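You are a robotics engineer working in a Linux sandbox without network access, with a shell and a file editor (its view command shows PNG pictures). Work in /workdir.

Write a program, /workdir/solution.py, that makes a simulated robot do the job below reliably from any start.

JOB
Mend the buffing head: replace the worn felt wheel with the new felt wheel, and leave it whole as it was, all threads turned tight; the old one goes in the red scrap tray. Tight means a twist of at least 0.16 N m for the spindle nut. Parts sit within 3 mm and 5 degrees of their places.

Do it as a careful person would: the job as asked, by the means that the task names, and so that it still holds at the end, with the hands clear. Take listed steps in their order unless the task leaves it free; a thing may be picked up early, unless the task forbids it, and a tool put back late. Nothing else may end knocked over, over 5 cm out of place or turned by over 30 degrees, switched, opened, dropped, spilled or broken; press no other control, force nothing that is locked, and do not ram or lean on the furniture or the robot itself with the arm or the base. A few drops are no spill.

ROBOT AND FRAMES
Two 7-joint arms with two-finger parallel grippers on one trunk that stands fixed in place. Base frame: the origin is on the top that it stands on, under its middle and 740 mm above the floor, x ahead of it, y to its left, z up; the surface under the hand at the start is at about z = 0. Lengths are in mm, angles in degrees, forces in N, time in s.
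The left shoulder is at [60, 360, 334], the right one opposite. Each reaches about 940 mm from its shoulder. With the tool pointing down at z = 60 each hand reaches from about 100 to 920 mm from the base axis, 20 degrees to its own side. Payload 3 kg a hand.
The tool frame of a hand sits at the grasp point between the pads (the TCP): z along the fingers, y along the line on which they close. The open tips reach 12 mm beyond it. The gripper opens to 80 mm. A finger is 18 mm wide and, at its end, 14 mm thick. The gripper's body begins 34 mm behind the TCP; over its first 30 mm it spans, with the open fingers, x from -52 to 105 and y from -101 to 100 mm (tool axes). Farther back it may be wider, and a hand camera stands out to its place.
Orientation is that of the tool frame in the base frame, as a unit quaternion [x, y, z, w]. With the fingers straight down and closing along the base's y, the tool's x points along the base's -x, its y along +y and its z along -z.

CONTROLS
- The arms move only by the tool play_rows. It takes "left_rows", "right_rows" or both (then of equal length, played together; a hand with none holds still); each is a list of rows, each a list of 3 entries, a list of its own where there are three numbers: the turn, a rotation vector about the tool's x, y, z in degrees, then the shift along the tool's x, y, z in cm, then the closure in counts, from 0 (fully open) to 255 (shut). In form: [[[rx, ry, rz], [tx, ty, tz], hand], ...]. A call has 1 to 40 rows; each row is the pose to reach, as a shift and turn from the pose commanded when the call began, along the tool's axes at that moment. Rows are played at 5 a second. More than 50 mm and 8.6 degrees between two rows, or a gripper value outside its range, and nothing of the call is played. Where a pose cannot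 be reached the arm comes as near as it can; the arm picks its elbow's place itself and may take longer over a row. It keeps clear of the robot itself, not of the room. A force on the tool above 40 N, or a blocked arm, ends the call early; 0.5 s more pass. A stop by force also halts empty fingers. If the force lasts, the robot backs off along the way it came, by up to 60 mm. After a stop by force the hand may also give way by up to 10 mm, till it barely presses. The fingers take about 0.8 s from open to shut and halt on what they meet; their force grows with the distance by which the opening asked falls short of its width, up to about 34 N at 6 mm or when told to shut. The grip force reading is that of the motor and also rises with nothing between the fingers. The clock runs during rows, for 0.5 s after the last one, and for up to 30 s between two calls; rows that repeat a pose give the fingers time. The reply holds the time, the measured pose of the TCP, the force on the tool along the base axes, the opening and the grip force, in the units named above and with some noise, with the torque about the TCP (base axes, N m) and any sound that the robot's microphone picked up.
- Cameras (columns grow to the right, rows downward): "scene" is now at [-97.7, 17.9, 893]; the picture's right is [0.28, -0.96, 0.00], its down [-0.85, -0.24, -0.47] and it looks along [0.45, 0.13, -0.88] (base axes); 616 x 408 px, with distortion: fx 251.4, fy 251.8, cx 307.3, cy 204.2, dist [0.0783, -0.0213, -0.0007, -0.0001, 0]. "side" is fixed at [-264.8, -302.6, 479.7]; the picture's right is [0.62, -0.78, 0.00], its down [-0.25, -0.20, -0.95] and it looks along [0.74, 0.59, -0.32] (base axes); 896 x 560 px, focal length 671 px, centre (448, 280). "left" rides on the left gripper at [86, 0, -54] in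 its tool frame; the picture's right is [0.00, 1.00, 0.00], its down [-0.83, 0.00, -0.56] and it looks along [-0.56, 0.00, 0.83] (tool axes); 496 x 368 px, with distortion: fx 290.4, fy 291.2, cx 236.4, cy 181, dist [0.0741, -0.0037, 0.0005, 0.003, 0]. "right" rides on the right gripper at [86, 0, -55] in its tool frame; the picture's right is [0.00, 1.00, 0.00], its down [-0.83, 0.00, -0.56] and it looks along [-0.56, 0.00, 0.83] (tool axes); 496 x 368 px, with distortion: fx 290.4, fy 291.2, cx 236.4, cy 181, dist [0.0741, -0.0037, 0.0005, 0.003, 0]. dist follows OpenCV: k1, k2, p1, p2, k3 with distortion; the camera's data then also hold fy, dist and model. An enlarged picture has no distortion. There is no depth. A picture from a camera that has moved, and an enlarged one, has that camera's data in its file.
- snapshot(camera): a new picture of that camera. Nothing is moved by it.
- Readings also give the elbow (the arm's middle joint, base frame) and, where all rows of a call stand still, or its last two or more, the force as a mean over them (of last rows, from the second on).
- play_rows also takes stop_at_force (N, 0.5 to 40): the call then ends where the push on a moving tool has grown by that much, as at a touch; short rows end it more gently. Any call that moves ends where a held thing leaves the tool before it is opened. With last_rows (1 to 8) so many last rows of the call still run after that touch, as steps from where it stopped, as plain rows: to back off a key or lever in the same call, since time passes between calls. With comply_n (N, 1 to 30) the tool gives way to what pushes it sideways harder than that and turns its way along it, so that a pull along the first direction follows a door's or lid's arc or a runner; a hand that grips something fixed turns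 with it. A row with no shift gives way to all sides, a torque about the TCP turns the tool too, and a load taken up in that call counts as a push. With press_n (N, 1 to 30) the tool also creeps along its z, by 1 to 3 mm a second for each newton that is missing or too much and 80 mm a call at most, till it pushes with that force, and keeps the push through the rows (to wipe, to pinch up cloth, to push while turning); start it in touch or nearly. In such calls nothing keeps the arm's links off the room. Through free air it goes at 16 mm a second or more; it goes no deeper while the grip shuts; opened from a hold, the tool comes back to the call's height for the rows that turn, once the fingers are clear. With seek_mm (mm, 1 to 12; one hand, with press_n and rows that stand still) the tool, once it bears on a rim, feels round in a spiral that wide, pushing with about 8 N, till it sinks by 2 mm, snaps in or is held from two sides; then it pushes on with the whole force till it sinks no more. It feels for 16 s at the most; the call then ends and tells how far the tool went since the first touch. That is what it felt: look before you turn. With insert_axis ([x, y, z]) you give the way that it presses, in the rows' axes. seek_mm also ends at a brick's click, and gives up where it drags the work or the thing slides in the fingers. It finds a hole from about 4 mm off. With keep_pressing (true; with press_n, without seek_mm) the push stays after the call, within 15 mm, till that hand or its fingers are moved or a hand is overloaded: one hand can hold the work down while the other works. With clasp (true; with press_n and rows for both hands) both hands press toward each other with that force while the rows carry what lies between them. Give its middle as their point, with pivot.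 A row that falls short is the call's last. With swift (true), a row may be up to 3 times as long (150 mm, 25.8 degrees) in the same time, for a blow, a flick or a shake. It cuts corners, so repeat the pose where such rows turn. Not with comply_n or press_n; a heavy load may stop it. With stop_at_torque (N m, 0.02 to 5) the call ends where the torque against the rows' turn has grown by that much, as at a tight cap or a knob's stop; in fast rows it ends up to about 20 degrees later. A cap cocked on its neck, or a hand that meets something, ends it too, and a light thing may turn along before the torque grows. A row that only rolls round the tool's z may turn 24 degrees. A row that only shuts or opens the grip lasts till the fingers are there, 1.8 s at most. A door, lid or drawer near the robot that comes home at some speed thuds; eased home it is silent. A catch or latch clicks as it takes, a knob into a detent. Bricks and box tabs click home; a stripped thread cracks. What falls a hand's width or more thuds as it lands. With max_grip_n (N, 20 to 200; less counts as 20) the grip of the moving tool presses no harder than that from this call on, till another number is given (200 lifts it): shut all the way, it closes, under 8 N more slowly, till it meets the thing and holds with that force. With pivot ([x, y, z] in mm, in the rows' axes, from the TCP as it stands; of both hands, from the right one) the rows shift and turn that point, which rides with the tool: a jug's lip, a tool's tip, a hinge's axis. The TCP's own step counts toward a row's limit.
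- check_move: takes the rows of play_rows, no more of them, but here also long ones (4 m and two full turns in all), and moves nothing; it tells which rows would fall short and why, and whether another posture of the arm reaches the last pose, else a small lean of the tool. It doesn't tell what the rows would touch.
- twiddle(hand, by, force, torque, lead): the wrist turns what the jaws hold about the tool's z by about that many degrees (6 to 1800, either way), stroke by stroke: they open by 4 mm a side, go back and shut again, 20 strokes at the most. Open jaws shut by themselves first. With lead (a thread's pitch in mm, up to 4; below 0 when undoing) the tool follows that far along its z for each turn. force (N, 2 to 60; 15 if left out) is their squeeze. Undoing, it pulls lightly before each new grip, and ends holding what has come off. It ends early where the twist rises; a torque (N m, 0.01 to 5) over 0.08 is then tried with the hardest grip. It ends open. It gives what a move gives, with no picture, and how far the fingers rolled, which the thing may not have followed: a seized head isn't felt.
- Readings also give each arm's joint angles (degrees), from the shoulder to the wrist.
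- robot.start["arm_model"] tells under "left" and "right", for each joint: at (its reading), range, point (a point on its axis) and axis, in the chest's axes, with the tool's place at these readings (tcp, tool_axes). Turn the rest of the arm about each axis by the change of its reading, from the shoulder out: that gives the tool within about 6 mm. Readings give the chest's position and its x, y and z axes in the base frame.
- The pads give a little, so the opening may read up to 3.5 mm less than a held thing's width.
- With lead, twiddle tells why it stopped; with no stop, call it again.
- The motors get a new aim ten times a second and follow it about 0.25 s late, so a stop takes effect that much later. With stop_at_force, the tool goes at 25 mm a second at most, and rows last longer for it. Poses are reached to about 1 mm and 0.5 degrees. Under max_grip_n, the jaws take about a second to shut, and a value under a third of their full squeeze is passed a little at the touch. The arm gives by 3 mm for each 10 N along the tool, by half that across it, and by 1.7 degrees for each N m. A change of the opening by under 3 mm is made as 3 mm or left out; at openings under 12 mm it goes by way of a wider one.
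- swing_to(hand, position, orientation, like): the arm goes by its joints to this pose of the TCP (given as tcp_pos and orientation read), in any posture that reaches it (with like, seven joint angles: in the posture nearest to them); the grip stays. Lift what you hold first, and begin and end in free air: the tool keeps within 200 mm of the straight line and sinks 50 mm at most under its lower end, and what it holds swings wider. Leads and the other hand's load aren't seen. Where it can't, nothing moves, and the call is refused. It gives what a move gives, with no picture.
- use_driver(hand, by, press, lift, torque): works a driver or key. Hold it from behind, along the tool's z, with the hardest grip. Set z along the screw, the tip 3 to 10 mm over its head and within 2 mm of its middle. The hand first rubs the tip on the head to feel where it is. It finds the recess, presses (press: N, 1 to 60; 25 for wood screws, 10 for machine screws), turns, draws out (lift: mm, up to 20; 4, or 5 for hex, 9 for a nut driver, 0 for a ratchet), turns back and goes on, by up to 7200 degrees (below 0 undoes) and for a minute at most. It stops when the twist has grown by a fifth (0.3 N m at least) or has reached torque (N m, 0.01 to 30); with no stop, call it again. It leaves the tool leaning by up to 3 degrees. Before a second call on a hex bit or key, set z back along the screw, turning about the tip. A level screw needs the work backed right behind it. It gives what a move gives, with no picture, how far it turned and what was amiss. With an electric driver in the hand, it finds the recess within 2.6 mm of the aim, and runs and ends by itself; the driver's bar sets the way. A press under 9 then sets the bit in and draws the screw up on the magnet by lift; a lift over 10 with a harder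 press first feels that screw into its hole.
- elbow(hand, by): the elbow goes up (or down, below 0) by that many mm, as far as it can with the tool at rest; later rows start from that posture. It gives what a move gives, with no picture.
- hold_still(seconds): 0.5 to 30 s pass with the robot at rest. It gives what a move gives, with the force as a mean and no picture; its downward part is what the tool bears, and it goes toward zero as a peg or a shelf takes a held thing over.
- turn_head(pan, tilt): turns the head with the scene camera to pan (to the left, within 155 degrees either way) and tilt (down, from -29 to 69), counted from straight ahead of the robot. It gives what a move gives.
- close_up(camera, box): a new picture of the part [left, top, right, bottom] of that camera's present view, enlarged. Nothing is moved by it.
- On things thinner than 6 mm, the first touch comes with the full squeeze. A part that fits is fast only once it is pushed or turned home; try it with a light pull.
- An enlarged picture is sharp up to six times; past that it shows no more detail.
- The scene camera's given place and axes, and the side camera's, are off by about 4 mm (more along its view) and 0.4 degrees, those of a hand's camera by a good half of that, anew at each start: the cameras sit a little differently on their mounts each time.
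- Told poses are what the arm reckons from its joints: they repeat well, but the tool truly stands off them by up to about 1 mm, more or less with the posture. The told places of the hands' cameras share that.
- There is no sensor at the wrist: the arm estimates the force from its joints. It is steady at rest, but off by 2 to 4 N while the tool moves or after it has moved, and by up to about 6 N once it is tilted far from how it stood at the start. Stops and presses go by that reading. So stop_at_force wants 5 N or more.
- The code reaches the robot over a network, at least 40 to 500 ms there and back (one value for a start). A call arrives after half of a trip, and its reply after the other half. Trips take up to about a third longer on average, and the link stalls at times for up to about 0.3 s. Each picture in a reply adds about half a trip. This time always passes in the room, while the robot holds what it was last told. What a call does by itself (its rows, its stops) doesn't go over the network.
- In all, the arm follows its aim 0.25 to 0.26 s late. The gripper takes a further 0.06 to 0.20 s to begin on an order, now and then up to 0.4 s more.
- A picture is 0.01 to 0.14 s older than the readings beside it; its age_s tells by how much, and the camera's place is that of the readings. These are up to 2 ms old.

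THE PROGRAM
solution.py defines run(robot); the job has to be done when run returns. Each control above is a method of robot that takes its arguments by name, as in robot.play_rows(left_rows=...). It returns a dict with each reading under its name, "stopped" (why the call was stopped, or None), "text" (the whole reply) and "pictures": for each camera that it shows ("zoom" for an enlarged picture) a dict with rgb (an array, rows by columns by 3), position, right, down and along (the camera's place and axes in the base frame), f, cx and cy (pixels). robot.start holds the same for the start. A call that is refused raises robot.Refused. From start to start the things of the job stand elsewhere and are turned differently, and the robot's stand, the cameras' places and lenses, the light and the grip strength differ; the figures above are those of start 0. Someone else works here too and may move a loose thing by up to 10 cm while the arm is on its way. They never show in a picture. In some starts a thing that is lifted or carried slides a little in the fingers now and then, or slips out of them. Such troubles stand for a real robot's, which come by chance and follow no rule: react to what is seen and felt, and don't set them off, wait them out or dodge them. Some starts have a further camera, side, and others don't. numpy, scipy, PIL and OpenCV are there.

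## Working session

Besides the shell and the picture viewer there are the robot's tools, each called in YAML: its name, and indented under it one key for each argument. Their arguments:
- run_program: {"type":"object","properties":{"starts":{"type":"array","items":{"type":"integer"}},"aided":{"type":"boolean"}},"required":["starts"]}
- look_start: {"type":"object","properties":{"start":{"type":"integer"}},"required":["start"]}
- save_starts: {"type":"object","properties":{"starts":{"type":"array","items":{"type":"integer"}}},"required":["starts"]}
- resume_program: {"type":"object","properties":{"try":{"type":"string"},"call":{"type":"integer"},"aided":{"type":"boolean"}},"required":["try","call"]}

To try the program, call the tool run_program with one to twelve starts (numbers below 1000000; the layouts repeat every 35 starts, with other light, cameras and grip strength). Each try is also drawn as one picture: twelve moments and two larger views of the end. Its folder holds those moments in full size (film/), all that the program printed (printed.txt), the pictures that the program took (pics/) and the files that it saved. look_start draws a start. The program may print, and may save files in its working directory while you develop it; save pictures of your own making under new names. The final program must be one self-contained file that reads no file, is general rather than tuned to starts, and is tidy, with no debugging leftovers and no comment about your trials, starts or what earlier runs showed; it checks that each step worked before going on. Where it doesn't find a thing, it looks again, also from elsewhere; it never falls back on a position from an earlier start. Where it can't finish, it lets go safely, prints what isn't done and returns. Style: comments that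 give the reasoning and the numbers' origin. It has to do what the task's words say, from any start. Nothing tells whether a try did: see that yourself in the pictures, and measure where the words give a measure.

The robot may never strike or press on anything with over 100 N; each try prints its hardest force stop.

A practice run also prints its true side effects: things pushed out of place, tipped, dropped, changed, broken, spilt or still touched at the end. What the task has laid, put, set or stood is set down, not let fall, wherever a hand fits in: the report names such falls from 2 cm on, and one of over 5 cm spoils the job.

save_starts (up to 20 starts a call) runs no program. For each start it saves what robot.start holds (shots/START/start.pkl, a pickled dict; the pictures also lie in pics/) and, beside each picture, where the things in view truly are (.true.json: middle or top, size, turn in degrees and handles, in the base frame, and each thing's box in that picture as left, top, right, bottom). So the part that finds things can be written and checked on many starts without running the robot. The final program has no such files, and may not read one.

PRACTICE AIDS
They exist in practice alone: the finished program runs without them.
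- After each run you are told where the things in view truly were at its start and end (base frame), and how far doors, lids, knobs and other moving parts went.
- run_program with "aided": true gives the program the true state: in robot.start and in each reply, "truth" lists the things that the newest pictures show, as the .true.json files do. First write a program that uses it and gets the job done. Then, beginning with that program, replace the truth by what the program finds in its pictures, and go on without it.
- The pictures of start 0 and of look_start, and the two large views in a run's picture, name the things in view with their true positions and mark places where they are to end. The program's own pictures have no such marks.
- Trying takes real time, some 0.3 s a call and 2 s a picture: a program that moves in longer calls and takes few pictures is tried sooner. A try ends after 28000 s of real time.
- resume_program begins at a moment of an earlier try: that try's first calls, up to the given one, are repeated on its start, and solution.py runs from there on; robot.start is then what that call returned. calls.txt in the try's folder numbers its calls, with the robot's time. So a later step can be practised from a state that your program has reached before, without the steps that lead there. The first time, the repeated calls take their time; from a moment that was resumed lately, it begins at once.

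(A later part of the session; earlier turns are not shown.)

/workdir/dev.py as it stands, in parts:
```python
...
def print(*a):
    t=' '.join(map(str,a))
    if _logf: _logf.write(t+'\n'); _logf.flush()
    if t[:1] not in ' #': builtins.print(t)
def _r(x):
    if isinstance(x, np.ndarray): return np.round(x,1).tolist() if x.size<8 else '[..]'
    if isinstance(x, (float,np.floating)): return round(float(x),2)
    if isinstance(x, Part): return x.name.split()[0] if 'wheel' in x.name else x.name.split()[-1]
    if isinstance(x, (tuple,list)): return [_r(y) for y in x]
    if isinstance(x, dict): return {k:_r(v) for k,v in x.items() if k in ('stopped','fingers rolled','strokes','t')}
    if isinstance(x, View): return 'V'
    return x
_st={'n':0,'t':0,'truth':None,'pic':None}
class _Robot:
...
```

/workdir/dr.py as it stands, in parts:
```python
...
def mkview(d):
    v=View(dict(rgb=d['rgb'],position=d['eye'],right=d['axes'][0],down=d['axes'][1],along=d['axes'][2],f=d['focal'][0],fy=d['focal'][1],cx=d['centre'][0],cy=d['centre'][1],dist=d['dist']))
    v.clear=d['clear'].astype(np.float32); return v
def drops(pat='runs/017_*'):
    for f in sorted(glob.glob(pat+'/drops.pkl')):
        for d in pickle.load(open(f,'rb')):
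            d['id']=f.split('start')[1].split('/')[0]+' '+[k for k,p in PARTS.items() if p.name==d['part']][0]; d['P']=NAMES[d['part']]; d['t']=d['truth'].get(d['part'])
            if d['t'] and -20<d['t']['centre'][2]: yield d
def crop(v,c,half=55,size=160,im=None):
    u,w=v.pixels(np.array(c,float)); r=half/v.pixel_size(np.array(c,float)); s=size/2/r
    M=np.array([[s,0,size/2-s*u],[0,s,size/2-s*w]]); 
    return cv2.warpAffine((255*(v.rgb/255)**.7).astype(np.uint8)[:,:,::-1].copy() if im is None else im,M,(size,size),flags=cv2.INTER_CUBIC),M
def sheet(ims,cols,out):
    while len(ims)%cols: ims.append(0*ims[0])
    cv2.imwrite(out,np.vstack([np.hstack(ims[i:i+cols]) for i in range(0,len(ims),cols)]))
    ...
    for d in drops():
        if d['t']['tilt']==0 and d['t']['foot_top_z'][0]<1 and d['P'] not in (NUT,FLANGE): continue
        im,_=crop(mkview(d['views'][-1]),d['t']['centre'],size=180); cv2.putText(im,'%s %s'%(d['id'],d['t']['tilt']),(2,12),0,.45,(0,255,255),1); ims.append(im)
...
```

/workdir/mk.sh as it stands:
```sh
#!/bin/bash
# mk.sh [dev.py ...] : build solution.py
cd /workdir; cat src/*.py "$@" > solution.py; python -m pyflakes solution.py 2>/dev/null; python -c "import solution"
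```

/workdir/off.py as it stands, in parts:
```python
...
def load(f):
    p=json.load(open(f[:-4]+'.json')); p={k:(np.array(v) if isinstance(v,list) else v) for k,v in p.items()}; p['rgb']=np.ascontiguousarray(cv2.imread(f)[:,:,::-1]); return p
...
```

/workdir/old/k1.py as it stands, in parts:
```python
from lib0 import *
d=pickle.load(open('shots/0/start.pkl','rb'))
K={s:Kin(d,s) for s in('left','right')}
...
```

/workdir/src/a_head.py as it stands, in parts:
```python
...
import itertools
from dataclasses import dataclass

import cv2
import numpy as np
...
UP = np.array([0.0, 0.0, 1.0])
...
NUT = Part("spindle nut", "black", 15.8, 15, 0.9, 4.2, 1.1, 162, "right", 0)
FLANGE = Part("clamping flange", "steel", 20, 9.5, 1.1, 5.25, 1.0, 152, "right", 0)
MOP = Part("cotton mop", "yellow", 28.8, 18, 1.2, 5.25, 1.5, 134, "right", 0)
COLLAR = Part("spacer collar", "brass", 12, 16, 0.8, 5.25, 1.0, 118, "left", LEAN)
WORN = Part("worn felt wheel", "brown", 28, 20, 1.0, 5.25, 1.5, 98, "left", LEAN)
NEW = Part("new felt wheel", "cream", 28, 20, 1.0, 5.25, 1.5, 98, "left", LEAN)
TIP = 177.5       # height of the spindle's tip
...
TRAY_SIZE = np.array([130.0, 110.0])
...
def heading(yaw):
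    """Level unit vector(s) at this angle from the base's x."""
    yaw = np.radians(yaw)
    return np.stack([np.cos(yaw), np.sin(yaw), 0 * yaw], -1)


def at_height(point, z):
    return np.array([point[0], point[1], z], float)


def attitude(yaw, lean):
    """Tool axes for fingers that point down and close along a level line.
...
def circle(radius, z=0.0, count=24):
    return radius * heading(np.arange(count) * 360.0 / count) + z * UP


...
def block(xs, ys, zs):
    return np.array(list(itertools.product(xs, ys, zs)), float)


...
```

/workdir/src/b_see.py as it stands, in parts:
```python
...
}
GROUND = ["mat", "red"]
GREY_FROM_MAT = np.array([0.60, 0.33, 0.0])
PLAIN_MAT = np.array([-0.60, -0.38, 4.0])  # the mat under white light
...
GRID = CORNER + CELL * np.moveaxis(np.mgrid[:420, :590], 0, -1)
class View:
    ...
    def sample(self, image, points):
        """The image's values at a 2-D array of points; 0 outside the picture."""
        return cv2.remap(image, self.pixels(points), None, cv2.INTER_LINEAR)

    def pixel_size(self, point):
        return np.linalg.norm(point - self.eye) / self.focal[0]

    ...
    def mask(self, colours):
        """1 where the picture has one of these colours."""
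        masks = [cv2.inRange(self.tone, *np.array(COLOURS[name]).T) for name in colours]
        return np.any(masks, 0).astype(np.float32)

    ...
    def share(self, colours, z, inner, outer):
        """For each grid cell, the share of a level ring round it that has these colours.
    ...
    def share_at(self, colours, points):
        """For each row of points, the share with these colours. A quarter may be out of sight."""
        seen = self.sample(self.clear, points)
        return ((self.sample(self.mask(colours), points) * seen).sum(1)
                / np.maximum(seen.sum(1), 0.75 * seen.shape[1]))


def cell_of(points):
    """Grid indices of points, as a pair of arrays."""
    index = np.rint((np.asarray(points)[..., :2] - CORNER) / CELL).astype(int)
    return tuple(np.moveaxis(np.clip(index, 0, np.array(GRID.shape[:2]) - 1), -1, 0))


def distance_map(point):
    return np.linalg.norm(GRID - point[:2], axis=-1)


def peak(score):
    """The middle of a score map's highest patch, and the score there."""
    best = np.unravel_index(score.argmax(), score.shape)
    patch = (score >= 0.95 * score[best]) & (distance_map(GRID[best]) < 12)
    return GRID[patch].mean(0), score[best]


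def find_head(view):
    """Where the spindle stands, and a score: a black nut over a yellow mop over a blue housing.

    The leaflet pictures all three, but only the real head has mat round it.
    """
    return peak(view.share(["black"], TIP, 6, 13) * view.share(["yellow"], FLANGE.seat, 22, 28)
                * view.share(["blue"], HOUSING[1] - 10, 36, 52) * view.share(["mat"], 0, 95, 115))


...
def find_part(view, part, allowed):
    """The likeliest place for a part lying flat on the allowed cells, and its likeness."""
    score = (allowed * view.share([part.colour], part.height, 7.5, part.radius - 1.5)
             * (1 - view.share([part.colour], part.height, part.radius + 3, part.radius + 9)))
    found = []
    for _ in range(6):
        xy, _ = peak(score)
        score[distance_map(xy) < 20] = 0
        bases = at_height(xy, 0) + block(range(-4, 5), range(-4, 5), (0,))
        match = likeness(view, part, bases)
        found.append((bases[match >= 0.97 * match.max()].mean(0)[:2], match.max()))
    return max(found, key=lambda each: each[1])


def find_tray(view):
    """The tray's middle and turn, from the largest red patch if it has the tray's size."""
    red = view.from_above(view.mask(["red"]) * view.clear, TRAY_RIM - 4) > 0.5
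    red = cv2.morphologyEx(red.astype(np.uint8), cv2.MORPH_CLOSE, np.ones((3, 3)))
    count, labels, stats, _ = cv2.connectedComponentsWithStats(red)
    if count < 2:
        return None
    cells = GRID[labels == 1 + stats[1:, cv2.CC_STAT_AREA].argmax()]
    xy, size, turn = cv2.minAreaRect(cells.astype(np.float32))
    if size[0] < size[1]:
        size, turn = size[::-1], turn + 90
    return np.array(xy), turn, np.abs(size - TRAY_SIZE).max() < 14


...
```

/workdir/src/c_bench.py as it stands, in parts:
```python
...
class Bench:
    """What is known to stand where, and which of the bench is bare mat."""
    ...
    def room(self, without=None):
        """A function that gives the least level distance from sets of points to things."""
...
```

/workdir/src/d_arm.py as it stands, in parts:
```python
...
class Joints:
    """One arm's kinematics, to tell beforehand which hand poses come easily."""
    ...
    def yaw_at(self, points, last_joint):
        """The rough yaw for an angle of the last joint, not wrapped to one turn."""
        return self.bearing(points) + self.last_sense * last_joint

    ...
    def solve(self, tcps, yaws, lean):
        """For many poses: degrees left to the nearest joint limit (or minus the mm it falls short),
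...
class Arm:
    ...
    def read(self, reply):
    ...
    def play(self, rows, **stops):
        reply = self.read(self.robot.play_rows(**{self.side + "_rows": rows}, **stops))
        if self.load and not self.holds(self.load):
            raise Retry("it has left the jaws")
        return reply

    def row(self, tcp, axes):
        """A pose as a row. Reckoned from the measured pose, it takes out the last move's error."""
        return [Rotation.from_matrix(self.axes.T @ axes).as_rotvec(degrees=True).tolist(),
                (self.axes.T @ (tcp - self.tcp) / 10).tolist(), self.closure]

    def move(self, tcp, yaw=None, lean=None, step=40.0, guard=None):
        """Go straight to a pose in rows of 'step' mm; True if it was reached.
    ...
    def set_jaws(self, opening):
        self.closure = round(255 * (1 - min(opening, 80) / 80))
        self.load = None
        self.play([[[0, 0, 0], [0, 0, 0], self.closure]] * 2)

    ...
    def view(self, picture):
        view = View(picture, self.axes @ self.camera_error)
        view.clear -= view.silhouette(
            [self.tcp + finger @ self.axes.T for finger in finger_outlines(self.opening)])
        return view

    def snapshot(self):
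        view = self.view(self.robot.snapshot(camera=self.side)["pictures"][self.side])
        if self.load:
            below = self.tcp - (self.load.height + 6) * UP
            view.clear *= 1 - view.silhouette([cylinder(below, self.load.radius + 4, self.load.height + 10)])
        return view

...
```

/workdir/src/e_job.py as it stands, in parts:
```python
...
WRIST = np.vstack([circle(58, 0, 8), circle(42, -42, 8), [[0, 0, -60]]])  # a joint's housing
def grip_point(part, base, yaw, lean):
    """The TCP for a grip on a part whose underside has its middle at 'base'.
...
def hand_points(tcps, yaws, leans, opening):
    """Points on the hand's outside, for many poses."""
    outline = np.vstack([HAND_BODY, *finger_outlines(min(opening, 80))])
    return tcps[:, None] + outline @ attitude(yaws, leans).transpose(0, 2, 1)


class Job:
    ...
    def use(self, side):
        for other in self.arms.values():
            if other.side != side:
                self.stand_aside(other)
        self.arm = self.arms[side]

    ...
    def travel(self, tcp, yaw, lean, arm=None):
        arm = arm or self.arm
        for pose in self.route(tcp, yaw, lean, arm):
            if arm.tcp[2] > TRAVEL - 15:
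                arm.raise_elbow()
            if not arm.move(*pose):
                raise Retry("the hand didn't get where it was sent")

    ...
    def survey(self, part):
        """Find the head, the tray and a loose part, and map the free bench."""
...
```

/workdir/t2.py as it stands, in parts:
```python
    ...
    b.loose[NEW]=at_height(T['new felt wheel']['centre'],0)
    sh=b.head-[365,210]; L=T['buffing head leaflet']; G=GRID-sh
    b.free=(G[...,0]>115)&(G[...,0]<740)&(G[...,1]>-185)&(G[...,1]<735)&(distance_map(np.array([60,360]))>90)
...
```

View /workdir/v/a.png

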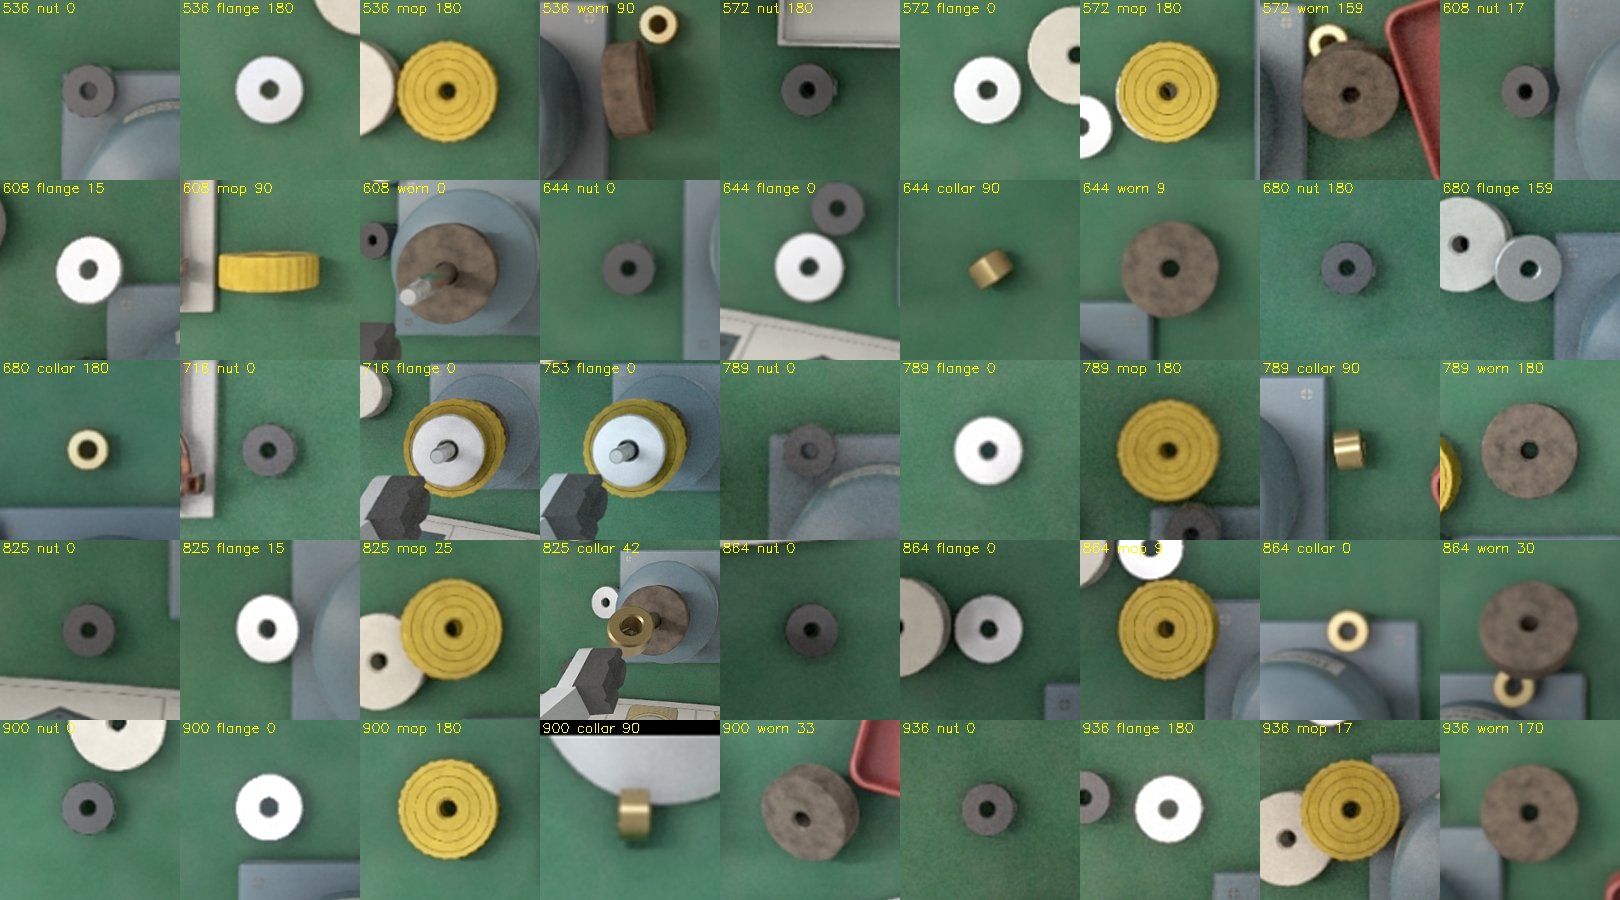

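```bash
cd /workdir && cp -r src old/src_ctx2 && cat > t8.py <<'E'
from dr import *
st=pickle.load(open('shots/0/start.pkl','rb'))
J={s:Joints(st,s) for s in('left','right')}
STK=[(28,118),(12,134),(28.8,152),(20,161.5),(15.8,177)]
order=[WORN,COLLAR,MOP,FLANGE,NUT]
for d in drops():
    t=d['t']; P=d['P']; c=np.array(t['centre'])
    if c[2]>90: continue
    head=np.array(d['head']); r=np.linalg.norm(c[:2]-head)
    if r>150: continue
    H=np.zeros(GRID.shape[:2],np.float32); D=distance_map(head)
    H[(np.abs(GRID-head)<65).all(-1)]=8; H[D<54]=78
    for rr,top in STK[:order.index(P)]+[(6,TIP)]: H[D<rr]=np.maximum(H[D<rr],top)
    for n,x in d['truth'].items():
        if n==NEW.name: m=distance_map(np.array(x['centre']))<28; H[m]=np.maximum(H[m],20)
    xy,turn=d['tray']; o=np.column_stack(cell_of(cv2.boxPoints((tuple(xy),tuple(TRAY_SIZE),turn)))[::-1]).astype(np.int32)
    H=np.maximum(H,cv2.polylines(np.zeros_like(H),[o],True,30,2))
    L=d['truth']['buffing head leaflet']; u=heading(L['yaw'])[:2]; v=np.array([-u[1],u[0]]); q=GRID-L['centre'][:2]
    m=(abs(q@u)<210)&(abs(q@v)<97); H[m]=np.minimum(20+2.75*(97-abs(q@v))[m],270)
    b=Bench(); b.heights=lambda w:H; room=b.room()
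    tilt=min(t['tilt'],180-t['tilt'])
    base=at_height(c,max(t['foot_top_z'][0],c[2]-14 if tilt>60 else c[2]-P.height/2-2))
    out=[]
    for side in J:
        for lean in (-15,0,20,38,45):
            j=J[side]; rolls=np.arange(-195,110,7.5); yaws=j.yaw_at(base[None],rolls)
            tcps=grip_point(P,base,yaws,lean); gap=room(hand_points(tcps,yaws,lean,2*P.radius+14))
            mg,w=j.solve(tcps,yaws,lean); gap=np.minimum(gap,room((w[:,:,None]+WRIST).reshape(len(w),-1,3)))
            gap[mg<-10]=-1
            out.append('%3d'%min(gap.max(),30))
        out.append('|')
    print('%-12s r%4.0f dir%5.0f tilt%3d z%3d'%(d['id'],r,np.degrees(np.arctan2(*(c[:2]-head)[::-1])),tilt,t['foot_top_z'][0]),' '.join(out))
E
python t8.py
```

```text
536 nut      r  78 dir -140 tilt  0 z  8   0   0   0   0   1 |   0   0   0   0   2 |
536 mop      r 123 dir  -96 tilt  0 z  0  12  13  12   3   0 |  20  17   6   2   0 |
536 collar   r 116 dir  118 tilt  0 z  0  18  -1  17   1   1 |   3   9  15   3   5 |
536 worn     r  89 dir   99 tilt 90 z -3   0   0  15   8   8 |   0   0  15   0   0 |
572 mop      r 121 dir  -95 tilt  0 z 20   8   9   9   8   9 |   8   8   7   8   8 |
572 collar   r  96 dir  118 tilt  0 z  0   0   0   0   1   0 |   0   0   0   0   0 |
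572 worn     r 101 dir  100 tilt 21 z -3  10   0   5   0   1 |   0   0   8   0   0 |
608 nut      r  84 dir  -98 tilt 17 z -1   0   0   0   0   5 |   0   0   0   0   0 |
608 flange   r 112 dir -135 tilt 15 z -1   0   7   7  11   0 |  19   7   6  11   0 |
608 collar   r  93 dir  161 tilt  0 z  0   0  -1   0   1   1 |   1   0   0   5   9 |
644 nut      r 101 dir  -83 tilt  0 z  0   0   0   0   0   0 |   0   0   0   0   0 |
644 flange   r 129 dir  -69 tilt  0 z  0   0   0   0   0   0 |   0   0   0   0   0 |
644 mop      r 141 dir -134 tilt  0 z  0  19  30  28  30  26 |  30  30  25  30  24 |
644 worn     r 122 dir  137 tilt  9 z -2  19  -1   5   3   3 |  25  15  15  26  26 |
680 flange   r  96 dir -121 tilt 21 z  6   0   0   9   8   4 |   4   0   0   0   0 |
680 mop      r 138 dir  -69 tilt  0 z  0  20  26  30  30  22 |  30  26  19  13   7 |
680 collar   r 105 dir -173 tilt  0 z  0   0  -1   7  19  22 |  13   2   8  18  24 |
789 nut      r  75 dir -146 tilt  0 z  8   0   0   0   0   0 |   0   0   0   0   0 |
789 mop      r 120 dir -152 tilt  0 z  0  20  15  10  24  24 |  21  15  17  23  23 |
789 collar   r  88 dir  106 tilt 90 z -4   0   0   0   0   0 |   0   0   0   0   0 |
789 worn     r 123 dir  173 tilt  0 z  0   7  -1  17  30  30 |  30  18  18  30  30 |
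825 nut      r 139 dir  -57 tilt  0 z  0   5   0   0   0   0 |   3   0   0   0   0 |
825 flange   r  81 dir  -93 tilt 15 z -2   0   0   0   0   0 |   0   0   0   0   0 |
825 mop      r 146 dir -149 tilt 25 z -1   0   6   8   2   2 |  10   6   3   7   7 |
864 flange   r 144 dir -135 tilt  0 z  0  19  22  21   0   0 |  21  22  17   1   0 |
864 mop      r 104 dir -121 tilt  9 z  0   0   1   4   5   0 |  12   0   0   0   0 |
864 collar   r  71 dir  157 tilt  0 z  8   0   0   0   0   0 |   0   0   0   0   0 |
864 worn     r 105 dir  159 tilt 30 z -4   0  -1  15  19  13 |  14   0  16  18  17 |
900 flange   r 113 dir -153 tilt  0 z  0  14   9   0  23  25 |  19   8  11  24  24 |
900 mop      r 127 dir  -80 tilt  0 z  0  19  20  21  30  30 |  29  21  21  13  13 |
900 worn     r 145 dir   83 tilt 33 z -6   0   0   0   0   0 |   0   0   7   1   0 |
936 flange   r 144 dir -138 tilt  0 z  0  15  30  30  30  30 |  30  30  30  30  30 |
936 mop      r  88 dir -115 tilt 17 z  6   0   0   5   5   4 |   0   0   0   0   0 |
936 collar   r  94 dir  172 tilt  0 z  0   0  -1   0   7   9 |   3   0   0   7  15 |
936 worn     r 119 dir  132 tilt 10 z -2  17  -1  11   5   3 |  11  10  13   9   9 |
```

```bash
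cd /workdir && python - <<'E'
s=open('t8.py').read()
i=s.index("    base=at_height"); 
s=s[:i]+'''    top=min(t['foot_top_z'][1], c[2]+P.height/2+3) if tilt<60 else c[2]+P.radius
    out=[]
    for side in J:
        for lean in (-15,0,20,40,55,70):
            j=J[side]; rolls=np.arange(-195,110,10); yaws=j.yaw_at(c[None],rolls); best=0
            tl=np.radians(lean); tip=attitude(yaws,lean)@np.array([-9*np.sign(lean),0,12])
            mg,w=j.solve(at_height(c,top)-tip,yaws,lean)
            for off in (0,P.radius-6):
              for dr in range(0,360,30):
                g=[]
                for s_ in (0,30,60):
                    tcps=at_height(c,top)+(off+s_)*heading(dr)-tip
                    gap=room(hand_points(tcps,yaws,lean,0)); g.append(np.minimum(gap,room((w[:,:,None]+WRIST+(off+s_)*heading(dr)).reshape(len(w),-1,3))))
                gap=np.min(g,0); gap[mg<-10]=-1
                if room((at_height(c,0)+60*heading(dr))[None,None])[0]>P.radius+10 and heading(dr)[:2]@(c[:2]-head)>-10: best=max(best,gap.max())
            out.append('%3d'%min(best,30))
        out.append('|')
    print('%-12s r%4.0f dir%5.0f tilt%3d z%3d'%(d['id'],r,np.degrees(np.arctan2(*(c[:2]-head)[::-1])),tilt,t['foot_top_z'][0]),' '.join(out))
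'''
open('t9.py','w').write(s)
E
python t9.py
```

```text
536 nut      r  78 dir -140 tilt  0 z  8   0   0   5  13  23  24 |   5   0   5  14  23  24 |
536 mop      r 123 dir  -96 tilt  0 z  0  11  21  21  30  22  21 |  28  21  21  22  21  21 |
536 collar   r 116 dir  118 tilt  0 z  0  24   0  28   8   0   0 |  19  15  30  30  28  28 |
536 worn     r  89 dir   99 tilt 90 z -3  30  30  30  30  30   4 |  30  30  30  30  30  30 |
572 mop      r 121 dir  -95 tilt  0 z 20   0   0   0   0   0   0 |   0   0   0   0   0   0 |
572 collar   r  96 dir  118 tilt  0 z  0   4   0  10   2   0   0 |   1   0   9   8   7   7 |
572 worn     r 101 dir  100 tilt 21 z -3   0   0   0   0   0   0 |   0   0   0   0   0   0 |
608 nut      r  84 dir  -98 tilt 17 z -1   0   0  10  21  28  24 |  12   0  10  21  22  24 |
608 flange   r 112 dir -135 tilt 15 z -1  12  16  26  30  29   7 |  23  16  26  30  29  23 |
608 collar   r  93 dir  161 tilt  0 z  0   0   0  16  24  21  24 |   1   0  16  26  26  26 |
644 nut      r 101 dir  -83 tilt  0 z  0   0   7   4  12   5   0 |   0   3  10  13   1   0 |
644 flange   r 129 dir  -69 tilt  0 z  0   2   0   0   0   0   0 |   2   0   0   0   0   0 |
644 mop      r 141 dir -134 tilt  0 z  0  30  30  30  30  30  30 |  30  30  30  30  30  30 |
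644 worn     r 122 dir  137 tilt  9 z -2  30   0  30  30  27  25 |  30  30  30  30  30  30 |
680 flange   r  96 dir -121 tilt 21 z  6   1   1  13  14  10   9 |  15   0   1  13  10   7 |
680 mop      r 138 dir  -69 tilt  0 z  0  30  30  30  30  30  30 |  30  30  30  30  30  23 |
680 collar   r 105 dir -173 tilt  0 z  0   4   0  23  30  30  30 |  13   7  23  30  30  30 |
789 nut      r  75 dir -146 tilt  0 z  8   0   0   5  12  21  20 |   4   0   5  12  21  20 |
789 mop      r 120 dir -152 tilt  0 z  0  25  30  30  30  30  30 |  30  30  30  30  30  30 |
789 collar   r  88 dir  106 tilt 90 z -4  22   0  13  21   2   0 |  15   0  13  23  23  10 |
789 worn     r 123 dir  173 tilt  0 z  0  26   0  30  30  30  30 |  30  30  30  30  30  30 |
825 nut      r 139 dir  -57 tilt  0 z  0   9   1   0   0   0   1 |   9   1   0   5   0   0 |
825 flange   r  81 dir  -93 tilt 15 z -2   0   0  12  21  26   1 |   0   0  12  21   7   0 |
825 mop      r 146 dir -149 tilt 25 z -1  30  30  30  30  30  30 |  30  30  30  30  30  30 |
864 flange   r 144 dir -135 tilt  0 z  0  17  21  22  17  17  17 |  24  21  21  17  17  20 |
864 mop      r 104 dir -121 tilt  9 z  0   7  12  27  30  30  30 |  30  12  21  30  30  30 |
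864 collar   r  71 dir  157 tilt  0 z  8   0   0   0   4   7   9 |   5   0   0   9  13   9 |
864 worn     r 105 dir  159 tilt 30 z -4  25   0  30  30  30  30 |  30  30  30  30  30  30 |
900 flange   r 113 dir -153 tilt  0 z  0  23  21  24  30  30  30 |  27  21  24  30  30  30 |
900 mop      r 127 dir  -80 tilt  0 z  0  30  30  30  30  30  30 |  30  30  30  30  30  30 |
900 worn     r 145 dir   83 tilt 33 z -6   0   0   0   0   0   0 |   0   0   0   0   0   0 |
936 flange   r 144 dir -138 tilt  0 z  0  30  30  30  30  30  30 |  30  30  30  30  30  30 |
936 mop      r  88 dir -115 tilt 17 z  6   1  30  30  30  30  30 |  30  28  30  30  30  30 |
936 collar   r  94 dir  172 tilt  0 z  0   0   0  14  26  30  28 |   3   0  15  28  30  30 |
936 worn     r 119 dir  132 tilt 10 z -2  30   0  30  30  26  10 |  30  30  30  30  30  30 |
```

```bash
cd /workdir && cat > drag1.py <<'E'

# ===== experiment: drag by a fingertip =====
def true_of(robot,job,name):
    job.arm.snapshot()
    for x in _st['truth']:
        if x['name']==name: return x
    r=robot.snapshot(camera='scene')
    for x in _st['truth']:
        if x['name']==name: return x
def drag(robot,job,name,yaw,lean,dr,press,dist=45,off=0):
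    arm=job.arm; t=true_of(robot,job,name); c=np.array(t['centre']); top=t['foot_top_z'][1]
    tip=attitude(yaw,lean)@np.array([-9*np.sign(lean),0,12])
    tcp=at_height(c,top)+off*heading(dr)-tip
    arm.set_jaws(0)
    arm.move(at_height(arm.tcp,max(arm.tcp[2],tcp[2]+40)))
    arm.move(tcp+25*UP,yaw,lean); f0=arm.force
    arm.move(tcp-12*UP,step=3,guard=6)
    z=arm.tcp[2]-tcp[2]; p0=arm.tcp
    rows=[arm.row(arm.tcp+s*heading(dr),arm.axes) for s in np.linspace(0,dist,16)]
    r=arm.play(rows,press_n=press,insert_axis=(arm.axes.T@-UP).tolist())
    f=arm.force-f0; p1=arm.tcp
    arm.move(arm.tcp+60*UP,step=15)
    t2=true_of(robot,job,name)
    print('DRAG yaw',yaw,'lean',lean,'dir',dr,'press',press,'touch dz %.1f'%z,'tool went',_r(p1-p0),'F',_r(f),'part went',_r(np.array(t2['centre'])-c),'tilt',t['tilt'],t2['tilt'],(r['stopped'] or '')[:60])
def run(robot):
    robot=_Robot(robot); job=Job(robot); job.survey(NEW); job.use('right')
    job.travel(at_height(job.bench.loose[NEW],215),30,0)
    for lean,dr,press in ((0,-90,6),(0,90,10),(20,30,8),(20,210,8),(40,30,8),(40,210,8),(40,-60,8),(55,120,8),(55,30,8),(55,210,8)):
        drag(robot,job,NEW.name,30,lean,dr,press,35)
E
./mk.sh dev.py drag1.py
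```

```text
(no output)
```

run_program:
  starts: [6]
  aided: true

```text
start 6: the program ran to its end; ended at 123 s after 88 calls; force stops 1, the hardest at 40 N; side effects: none; picture: runs/018_start6/film.png
truly, at the start (base frame, mm): new felt wheel middle [263.0, -5.0, 10.0], turned -39.0 degrees; spacer collar middle [365.0, 210.0, 126.0], turned -90.0 degrees; cotton mop middle [365.0, 210.0, 143.0], turned -90.0 degrees; clamping flange middle [365.0, 210.0, 157.0], turned -90.0 degrees; spindle nut middle [365.0, 210.0, 169.0], turned -90.0 degrees; worn felt wheel middle [365.0, 210.0, 108.0], turned -90.0 degrees; red scrap tray top [294.0, 420.0, 4.0], turned -128.0 degrees; buffing head leaflet middle [603.0, 116.0, 133.0], turned -98.0 degrees; red scrap tray middle [294.0, 420.0, 15.0], turned -128.0 degrees; brown sunglass front middle [429.0, -265.0, 24.0], turned -90.0 degrees
truly, at the end (base frame, mm): new felt wheel middle [264.0, -28.0, 10.0], turned -39.0 degrees; spacer collar middle [365.0, 210.0, 126.0], turned -90.0 degrees; cotton mop middle [365.0, 210.0, 143.0], turned -90.0 degrees; clamping flange middle [365.0, 210.0, 157.0], turned -90.0 degrees; spindle nut middle [365.0, 210.0, 169.0], turned -90.0 degrees; worn felt wheel middle [365.0, 210.0, 108.0], turned -90.0 degrees; red scrap tray top [294.0, 420.0, 4.0], turned -128.0 degrees; display cradle middle [85.0, 115.0, 11.0], turned -85.0 degrees; red sunglass front middle [282.0, -265.0, 24.0], turned -90.0 degrees; black sunglass front middle [355.0, -265.0, 24.0], turned -90.0 degrees; front rest middle [355.0, -265.0, 9.0], turned -90.0 degrees; brown sunglass front middle [429.0, -265.0, 24.0], turned -90.0 degrees; buffing head leaflet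 middle [603.0, 116.0, 133.0], turned -98.0 degrees; red scrap tray middle [294.0, 420.0, 15.0], turned -128.0 degrees
DRAG yaw 30 lean 0 dir -90 press 6 touch dz 0.1 tool went [0.2, -33.8, 0.0] F [0.0, 1.2, 5.1] part went [0.0, -34.0, 0.0] tilt 0 0 
DRAG yaw 30 lean 0 dir 90 press 10 touch dz 0.2 tool went [1.1, 10.0, 0.2] F [-1.0, -1.1, -2.9] part went [1.0, 9.0, 0.0] tilt 0 0 stopped in row 8 (right hand): the force on the tool passed 
DRAG yaw 30 lean 20 dir 30 press 8 touch dz -0.2 tool went [29.8, 16.6, 0.2] F [-3.3, -1.9, 5.3] part went [23.0, 13.0, 0.0] tilt 0 0 
DRAG yaw 30 lean 20 dir 210 press 8 touch dz 0.1 tool went [-30.1, -16.8, -0.2] F [4.0, 2.7, 7.9] part went [-27.0, -15.0, 0.0] tilt 0 0 
DRAG yaw 30 lean 40 dir 30 press 8 touch dz 0.0 tool went [29.6, 17.5, -0.3] F [-4.0, -1.7, 6.1] part went [26.0, 16.0, 0.0] tilt 0 0 
DRAG yaw 30 lean 40 dir 210 press 8 touch dz 0.1 tool went [-28.7, -16.1, -0.2] F [4.0, 5.8, 5.3] part went [-24.0, -14.0, 0.0] tilt 0 0 
DRAG yaw 30 lean 40 dir -60 press 8 touch dz -0.2 tool went [17.8, -29.5, 0.3] F [-1.1, 3.3, 3.9] part went [16.0, -28.0, 0.0] tilt 0 0 
DRAG yaw 30 lean 55 dir 120 press 8 touch dz -0.1 tool went [-16.7, 30.9, 0.0] F [2.1, -1.8, 3.7] part went [-16.0, 29.0, 0.0] tilt 0 0 
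DRAG yaw 30 lean 55 dir 30 press 8 touch dz -0.3 tool went [31.2, 17.1, 0.0] F [-0.1, -0.5, 4.7] part went [30.0, 17.0, 0.0] tilt 0 0 
DRAG yaw 30 lean 55 dir 210 press 8 touch dz -0.2 tool went [-29.1, -16.3, 0.2] F [3.0, 1.8, 5.6] part went [-28.0, -16.0, 0.0] tilt 0 0
```

```bash
cd /workdir && ls runs/018_start6; grep -B8 -A3 'dir 90 press' runs/018_start6/log.txt | cut -c1-260; grep -n 'press_n' runs/018_start6/calls.txt | cut -c1-300 | head -3
```

```text
calls.txt
film
film.png
log.txt
pics
printed.txt
solution.py
   #15   r move [263.7, -39.1, 92.1] -> err [-0.7, -1.4, -2.6] yaw 29.9 lean -0.0 F [-0.3, 1.0, -0.5] w 0.0  
DRAG yaw 30 lean 0 dir -90 press 6 touch dz 0.1 tool went [0.2, -33.8, 0.0] F [0.0, 1.2, 5.1] part went [0.0, -34.0, 0.0] tilt 0 0 
   #19   r move [263.1, -40.4, 89.5] -> err [0.0, 0.0, 0.1] yaw 29.9 lean -0.0 F [-0.2, 1.0, -0.6] w 0.0  [25, 5, 31, 160, -9, 16, 34]
   #20   r move [263.0, -39.0, 57.0] -> err [0.4, 0.4, 0.2] yaw 29.9 lean 0.1 F [-1.6, 1.3, 1.6] w 0.0  [30, 13, 22, 157, -24, 12, 46]
      #21 STOP stopped in row 11 (right hand): the force on the tool changed by as much as was asked; the commanded pose now lies on the row's line, as far along as 
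   #21   r move [263.0, -39.0, 20.0] -> err [-0.1, 0.0, 12.2] yaw 29.9 lean -0.0 F [-0.7, -0.2, 1.0] w 0.0 SHORT 
      #22 STOP stopped in row 8 (right hand): the force on the tool passed its limit at 40 N (the readings are from after the stop); the commanded pose is now the me
   #23   r move [264.0, -29.0, 92.4] -> err [-0.1, 0.1, -0.6] yaw 29.8 lean 0.1 F [-0.3, 1.6, 0.3] w 0.0  
DRAG yaw 30 lean 0 dir 90 press 10 touch dz 0.2 tool went [1.1, 10.0, 0.2] F [-1.0, -1.1, -2.9] part went [1.0, 9.0, 0.0] tilt 0 0 stopped in row 8 (right hand): the force on the tool passed 
   #27   r move [263.9, -28.8, 92.2] -> err [0.0, 0.0, 0.0] yaw 29.9 lean 0.1 F [-0.8, 1.3, 0.4] w 0.0  [24, 6, 32, 158, -10, 18, 36]
   #28   r move [260.2, -32.2, 59.4] -> err [0.3, 0.6, -0.5] yaw 30.0 lean 20.0 F [-0.1, 1.6, 1.3] w 0.0  [21, 18, 32, 146, -2, 37, 26]
      #29 STOP stopped in row 11 (right hand): the force on the tool changed by as much as was asked; the commanded pose now lies on the row's line, as far along as 
```

```bash
cd /workdir && cat > t10.py <<'E'
from dr import *
ims=[]
for d in drops():
    t=d['t']
    if t['centre'][2]>90 or (t['tilt'] in(0,180) and t['foot_top_z'][0]<1 and d['P'] is not COLLAR): continue
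    v=mkview(d['views'][-1]); im,_=crop(v,t['centre'],half=45,size=130)
    m=np.dstack([v.mask(['blue']),v.mask(GROUND)*.6,v.mask([d['P'].colour])])*255
    k,_=crop(v,t['centre'],half=45,size=130,im=m.astype(np.uint8)); cv2.putText(im,d['id'],(2,12),0,.4,(0,255,255),1); ims.append(np.hstack([im,k]))
sheet(ims,6,'v/a.png')
E
python t10.py
```

```text
(no output)
```

View /workdir/v/a.png

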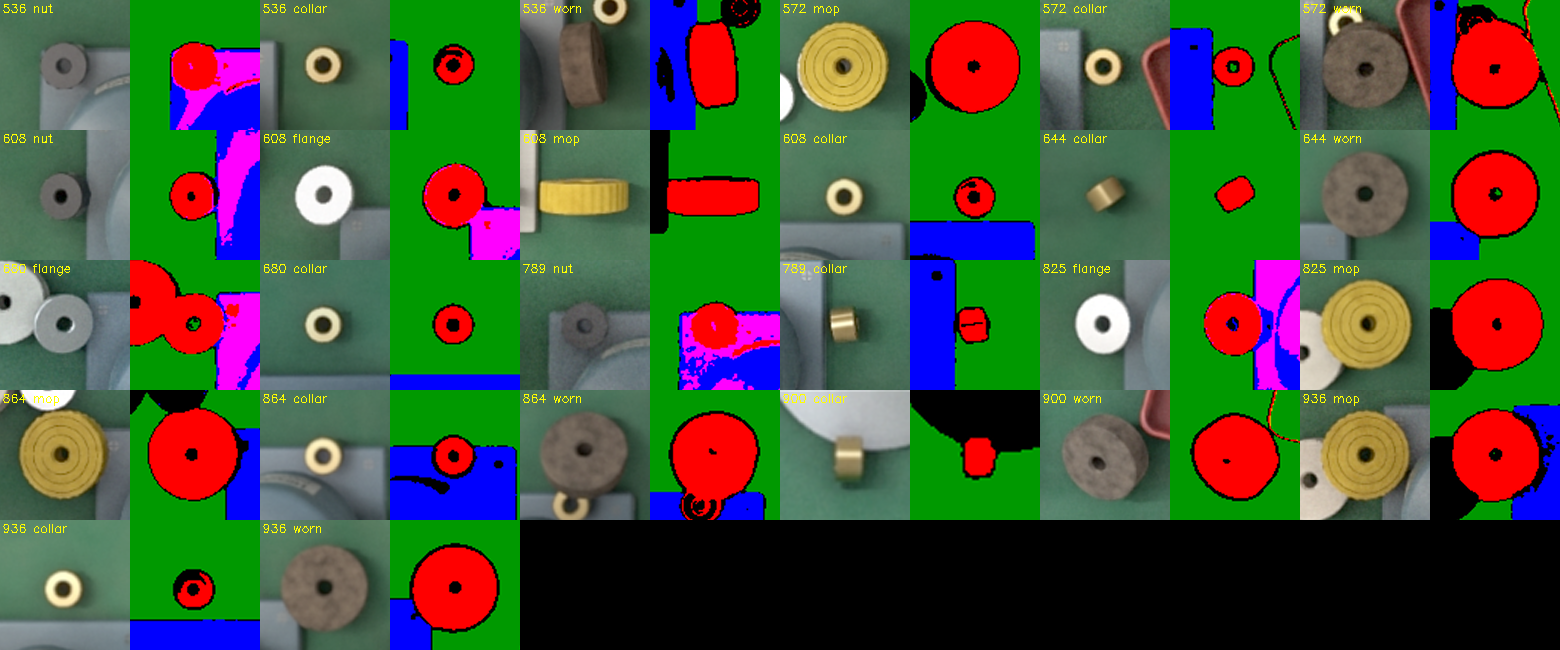

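```bash
cd /workdir && python - <<'E'
s=open('src/b_see.py').read()
s=s.replace('''GROUND = ["mat", "red"]
''','''GROUND = ["mat", "red"]          # what a part lies on when it is ready to be gripped
ANY_GROUND = GROUND + ["blue"]   # a fallen one may also lie on the head's foot
''')
s=s.replace('''def find_head(view):''','''def peaks(score, count=6):
    """The highest patches of a score map that lie at least 20 apart."""
    for _ in range(count):
        xy, _ = peak(score)
        score = score * (distance_map(xy) > 20)
        yield xy


def find_head(view):''')
s=s.replace('''    for _ in range(6):
        xy, _ = peak(score)
        score[distance_map(xy) < 20] = 0
        bases =''','''    for xy in peaks(score):
        bases =''')
s=s.replace('''def find_tray(view):''','''def outlines(part, axes, sight, grow):
    """For each direction of a part's axis, points 'grow' outside the outline that it shows along 'sight'."""
    out = circle(1, count=48)[:, :2] @ np.linalg.svd([sight])[2][1:]  # square to the line of sight
    cos = np.abs(axes @ out.T).clip(0, 1)
    tangents = part.radius * np.sqrt(1 - cos ** 2) + part.height / 2 * cos + grow
    return (tangents[:, None] / np.maximum(out @ out.T, 1e-3)).min(2)[..., None] * out


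class Stray(NamedTuple):
    """How a part lies that may have fallen."""
    match: float        # 0 to 1, how well the picture bears it out
    middle: np.ndarray
    axis: np.ndarray
    free: bool          # it touches nothing but mat or tray


def find_stray(view, part, allowed):
    """The likeliest pose of a part that may lie flat, lean on something or stand on its rim."""
    axes = np.vstack([UP, circle(0.5, 0.866, 6), circle(1)[:12]])  # tilts of 0, 30 and 90
    heights = part.radius * np.hypot(*axes.T[:2]) + part.height / 2 * axes[:, 2]
    core = part.height, 0, 0.8 * part.radius
    score = (allowed * view.share([part.colour], *core) * (1 - view.share(ANY_GROUND, *core))
             * view.share(ANY_GROUND, part.height, part.radius + 5, part.radius + 12))
    shifts, found = block(range(-8, 9, 2), range(-8, 9, 2), (0,)), []
    for xy in peaks(score):
        point = at_height(xy, part.height)
        sight, blur = point - view.eye, max(2.5, 2 * view.pixel_size(point))
        # Each pose has its own height, so it stands elsewhere on the line of sight.
        middles = (point + np.outer(heights - point[2], sight / sight[2]))[:, None] + shifts
        inside, outside = ((middles[:, :, None] + outlines(part, axes, sight, grow)[:, None]).reshape(-1, 48, 3)
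                           for grow in (-blur, blur))
        match = (np.sqrt(view.share_at([part.colour], inside))  # highlights may bleach some of it
                 * (1 - view.share_at(ANY_GROUND, inside)) * view.share_at(ANY_GROUND, outside))
        match[:len(shifts)] += 0.02  # in doubt it lies flat
        best = match.argmax()
        axis, shift = divmod(best, len(shifts))
        found.append(Stray(match[best], middles[axis, shift], axes[axis],
                           view.share_at(GROUND, outside[[best]])[0] > 0.9))
    return max(found, key=lambda stray: stray.match)


def find_tray(view):''')
open('src/b_see.py','w').write(s)
s=open('src/a_head.py').read()
s=s.replace("from dataclasses import dataclass\n","from dataclasses import dataclass\nfrom typing import NamedTuple\n")
open('src/a_head.py','w').write(s)
E
cat > t11.py <<'E'
from dr import *
import time
for d in drops():
    t=d['t']; c=np.array(t['centre']); P=d['P']
    if c[2]>90: continue
    al=distance_map(np.array(d['head']))>54; out=[]
    for vd in d['views']:
        v=mkview(vd); t0=time.time(); s=find_stray(v,P,al); e=np.linalg.norm(s.middle[:2]-c[:2])
        vis=v.sample(v.clear,c[None,None])[0,0]>0
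        out.append('%s%.2f e%3.0f t%2.0f%s%s'%('' if vis else '(',s.match,min(e,999),np.degrees(np.arccos(s.axis[2])),'F' if s.free else '-', '@%d'%np.degrees(np.arctan2(s.axis[1],s.axis[0])) if s.axis[2]<.1 and e<15 else ''))
    print('%-10s t%3d z%2d'%(d['id'],min(t['tilt'],180-t['tilt']),max(0,t['foot_top_z'][0])),' | '.join(out))
print(time.time()-t0)
E
python t11.py
```

```text
536 nut    t  0 z 8 0.93 e  3 t30- | 0.90 e  2 t90-@119 | 1.01 e  3 t 0- | 0.93 e  2 t 0-
536 flange t  0 z 0 1.00 e  2 t 0F | 1.00 e  1 t 0F | 0.99 e  1 t 0F | 0.99 e  1 t 0F
536 mop    t  0 z 0 0.76 e  8 t30- | 0.81 e  4 t30- | 0.87 e  2 t30- | 0.85 e  1 t30-
536 collar t  0 z 0 1.01 e  1 t 0F | 0.86 e  0 t30F | 1.01 e  0 t 0F | 0.84 e  0 t 0F
536 worn   t 90 z 0 0.70 e  1 t90-@105 | 0.74 e  2 t90-@105 | 0.77 e  1 t90-@105 | 0.78 e  3 t90-@105
572 nut    t  0 z 0 0.85 e  0 t30F | 0.91 e  2 t90F@165 | 0.93 e  2 t 0F | 1.00 e  2 t 0F
572 flange t  0 z 0 1.00 e  1 t 0F | 1.02 e  2 t 0F | 0.98 e  2 t 0F | 1.00 e  2 t 0F
572 mop    t  0 z20 0.56 e  6 t30- | 0.60 e  5 t30- | 0.57 e  3 t30- | 0.71 e  2 t30-
572 collar t  0 z 0 0.91 e  3 t 0- | 0.92 e  1 t30- | 1.01 e  1 t 0F | 0.97 e  1 t30-
572 worn   t 21 z 0 0.61 e  1 t30- | 0.71 e  1 t30- | 0.78 e  2 t30- | 0.73 e  1 t30-
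608 nut    t 17 z 0 (0.68 e370 t30F | 0.91 e  1 t30- | 0.99 e  1 t 0- | 0.87 e  3 t 0-
608 flange t 15 z 0 0.95 e  6 t 0- | 1.00 e  3 t 0- | 1.00 e  1 t 0- | 0.92 e  1 t30-
608 mop    t 90 z 0 (0.10 e376 t90- | 0.86 e  2 t90-@0 | 0.96 e  1 t90F@0 | 0.88 e  2 t90-@0
608 collar t  0 z 0 0.99 e  0 t30- | 0.82 e  0 t 0F | 0.99 e  2 t 0F | 0.88 e  1 t 0F
644 nut    t  0 z 0 0.64 e  2 t 0- | 0.91 e  3 t30F | 0.90 e  2 t 0F | 0.94 e  1 t 0F
644 flange t  0 z 0 0.94 e  2 t 0F | 0.92 e  1 t 0- | 0.92 e  2 t 0- | 0.94 e  2 t 0-
644 mop    t  0 z 0 1.00 e  8 t30F | 1.00 e  5 t30F | 1.00 e  3 t30F | 1.00 e  3 t30F
644 collar t 90 z 0 1.00 e  1 t90F@29 | 0.99 e  1 t90F@29 | 0.98 e  2 t90F@29 | 0.99 e  1 t90F@29
644 worn   t  9 z 0 0.98 e  2 t 0- | 0.93 e  2 t 0- | 0.91 e  2 t 0- | 0.96 e  1 t 0-
680 nut    t  0 z 0 0.80 e  3 t30F | 0.96 e  2 t 0F | 0.97 e  2 t 0F | 0.95 e  2 t 0F
680 flange t 21 z 6 0.55 e209 t30- | 0.69 e  2 t30- | 0.70 e  0 t 0- | 0.73 e  4 t 0-
680 mop    t  0 z 0 0.98 e  8 t30F | 1.00 e  8 t30F | 1.00 e  4 t30F | 1.00 e  2 t30F
680 collar t  0 z 0 1.00 e  1 t30F | 0.96 e  2 t30F | 1.02 e  0 t 0F | 1.00 e  1 t 0F
680 worn   t  0 z 0 0.96 e  2 t 0F | 0.85 e  2 t 0F | 1.00 e  1 t 0F | 0.96 e  2 t 0F
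716 nut    t  0 z 0 0.56 e  7 t90-@150 | 0.91 e  2 t90F@150 | 0.89 e  1 t 0F | 0.97 e  1 t 0F
789 nut    t  0 z 8 0.85 e  2 t90-@135 | 0.90 e  3 t90-@119 | 0.95 e  4 t 0- | 0.94 e  2 t 0-
789 flange t  0 z 0 0.66 e243 t30- | 0.97 e  1 t30F | 0.99 e  2 t30F | 1.01 e  1 t 0F
789 mop    t  0 z 0 0.91 e  7 t30- | 0.94 e  5 t30F | 0.89 e  3 t30- | 0.88 e  3 t30-
789 collar t 90 z 0 0.76 e  1 t30- | 0.85 e  2 t 0- | 0.94 e  2 t90F@105 | 0.83 e  2 t90-@105
789 worn   t  0 z 0 0.95 e  1 t 0F | 0.88 e  3 t 0F | 0.95 e  2 t 0F | 1.01 e  0 t 0F
825 nut    t  0 z 0 0.97 e  2 t 0F | 0.70 e  3 t90-@29 | 0.94 e  1 t 0F | 0.95 e  1 t 0F
825 flange t 15 z 0 0.98 e  3 t30- | 1.00 e  3 t 0- | 1.00 e  2 t30- | 0.96 e  2 t30-
825 mop    t 25 z 0 0.78 e  2 t30- | 0.69 e  2 t30- | 0.74 e  2 t30- | 0.74 e  3 t30-
864 nut    t  0 z 0 0.96 e  1 t 0F | 0.90 e  1 t30F | 0.99 e  1 t 0F
864 flange t  0 z 0 0.83 e  1 t 0- | 0.81 e  1 t 0- | 0.87 e  3 t30- | 0.90 e  1 t 0-
864 mop    t  9 z 0 0.86 e  6 t30- | 0.84 e  4 t30- | 0.80 e  3 t30- | 0.81 e  3 t30-
864 collar t  0 z 8 0.80 e  3 t90-@0 | 0.39 e  8 t90-@165 | 0.95 e  2 t30- | 0.77 e  2 t30-
864 worn   t 30 z 0 0.80 e  1 t30- | 0.71 e  2 t30- | 0.80 e  1 t30- | 0.82 e  1 t30-
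900 nut    t  0 z 0 0.78 e239 t30F | 0.91 e  4 t 0F | 0.89 e  2 t 0F | 0.92 e  2 t 0F
900 flange t  0 z 0 1.01 e  1 t 0F | 1.02 e  3 t 0F | 1.02 e  3 t 0F | 1.01 e  3 t 0F
900 mop    t  0 z 0 0.98 e  8 t30F | 1.00 e  7 t30F | 0.99 e  3 t30F | 0.98 e  2 t30F
900 collar t 90 z 0 0.63 e  3 t90-@90 | 0.57 e  3 t90-@105
900 worn   t 33 z 0 0.88 e  2 t30F | 0.87 e  1 t30F | 0.92 e  2 t30F | 0.86 e  1 t30F
936 nut    t  0 z 0 0.93 e  1 t 0F | 0.90 e  2 t 0F | 0.86 e  0 t 0F | 0.98 e  2 t 0F
936 flange t  0 z 0 0.93 e  1 t 0F | 0.99 e  2 t 0F | 0.98 e  1 t 0F | 0.84 e  1 t 0-
936 mop    t 17 z 6 0.56 e  2 t30- | 0.62 e  1 t30- | 0.53 e  0 t30- | 0.47 e  0 t30-
936 collar t  0 z 0 1.00 e  2 t30F | 0.78 e  3 t30F | 1.01 e  3 t 0F | 0.78 e  2 t 0F
936 worn   t 10 z 0 0.91 e  1 t30- | 0.89 e  0 t 0- | 0.86 e  3 t 0- | 0.87 e  3 t 0-
0.2810046672821045
```

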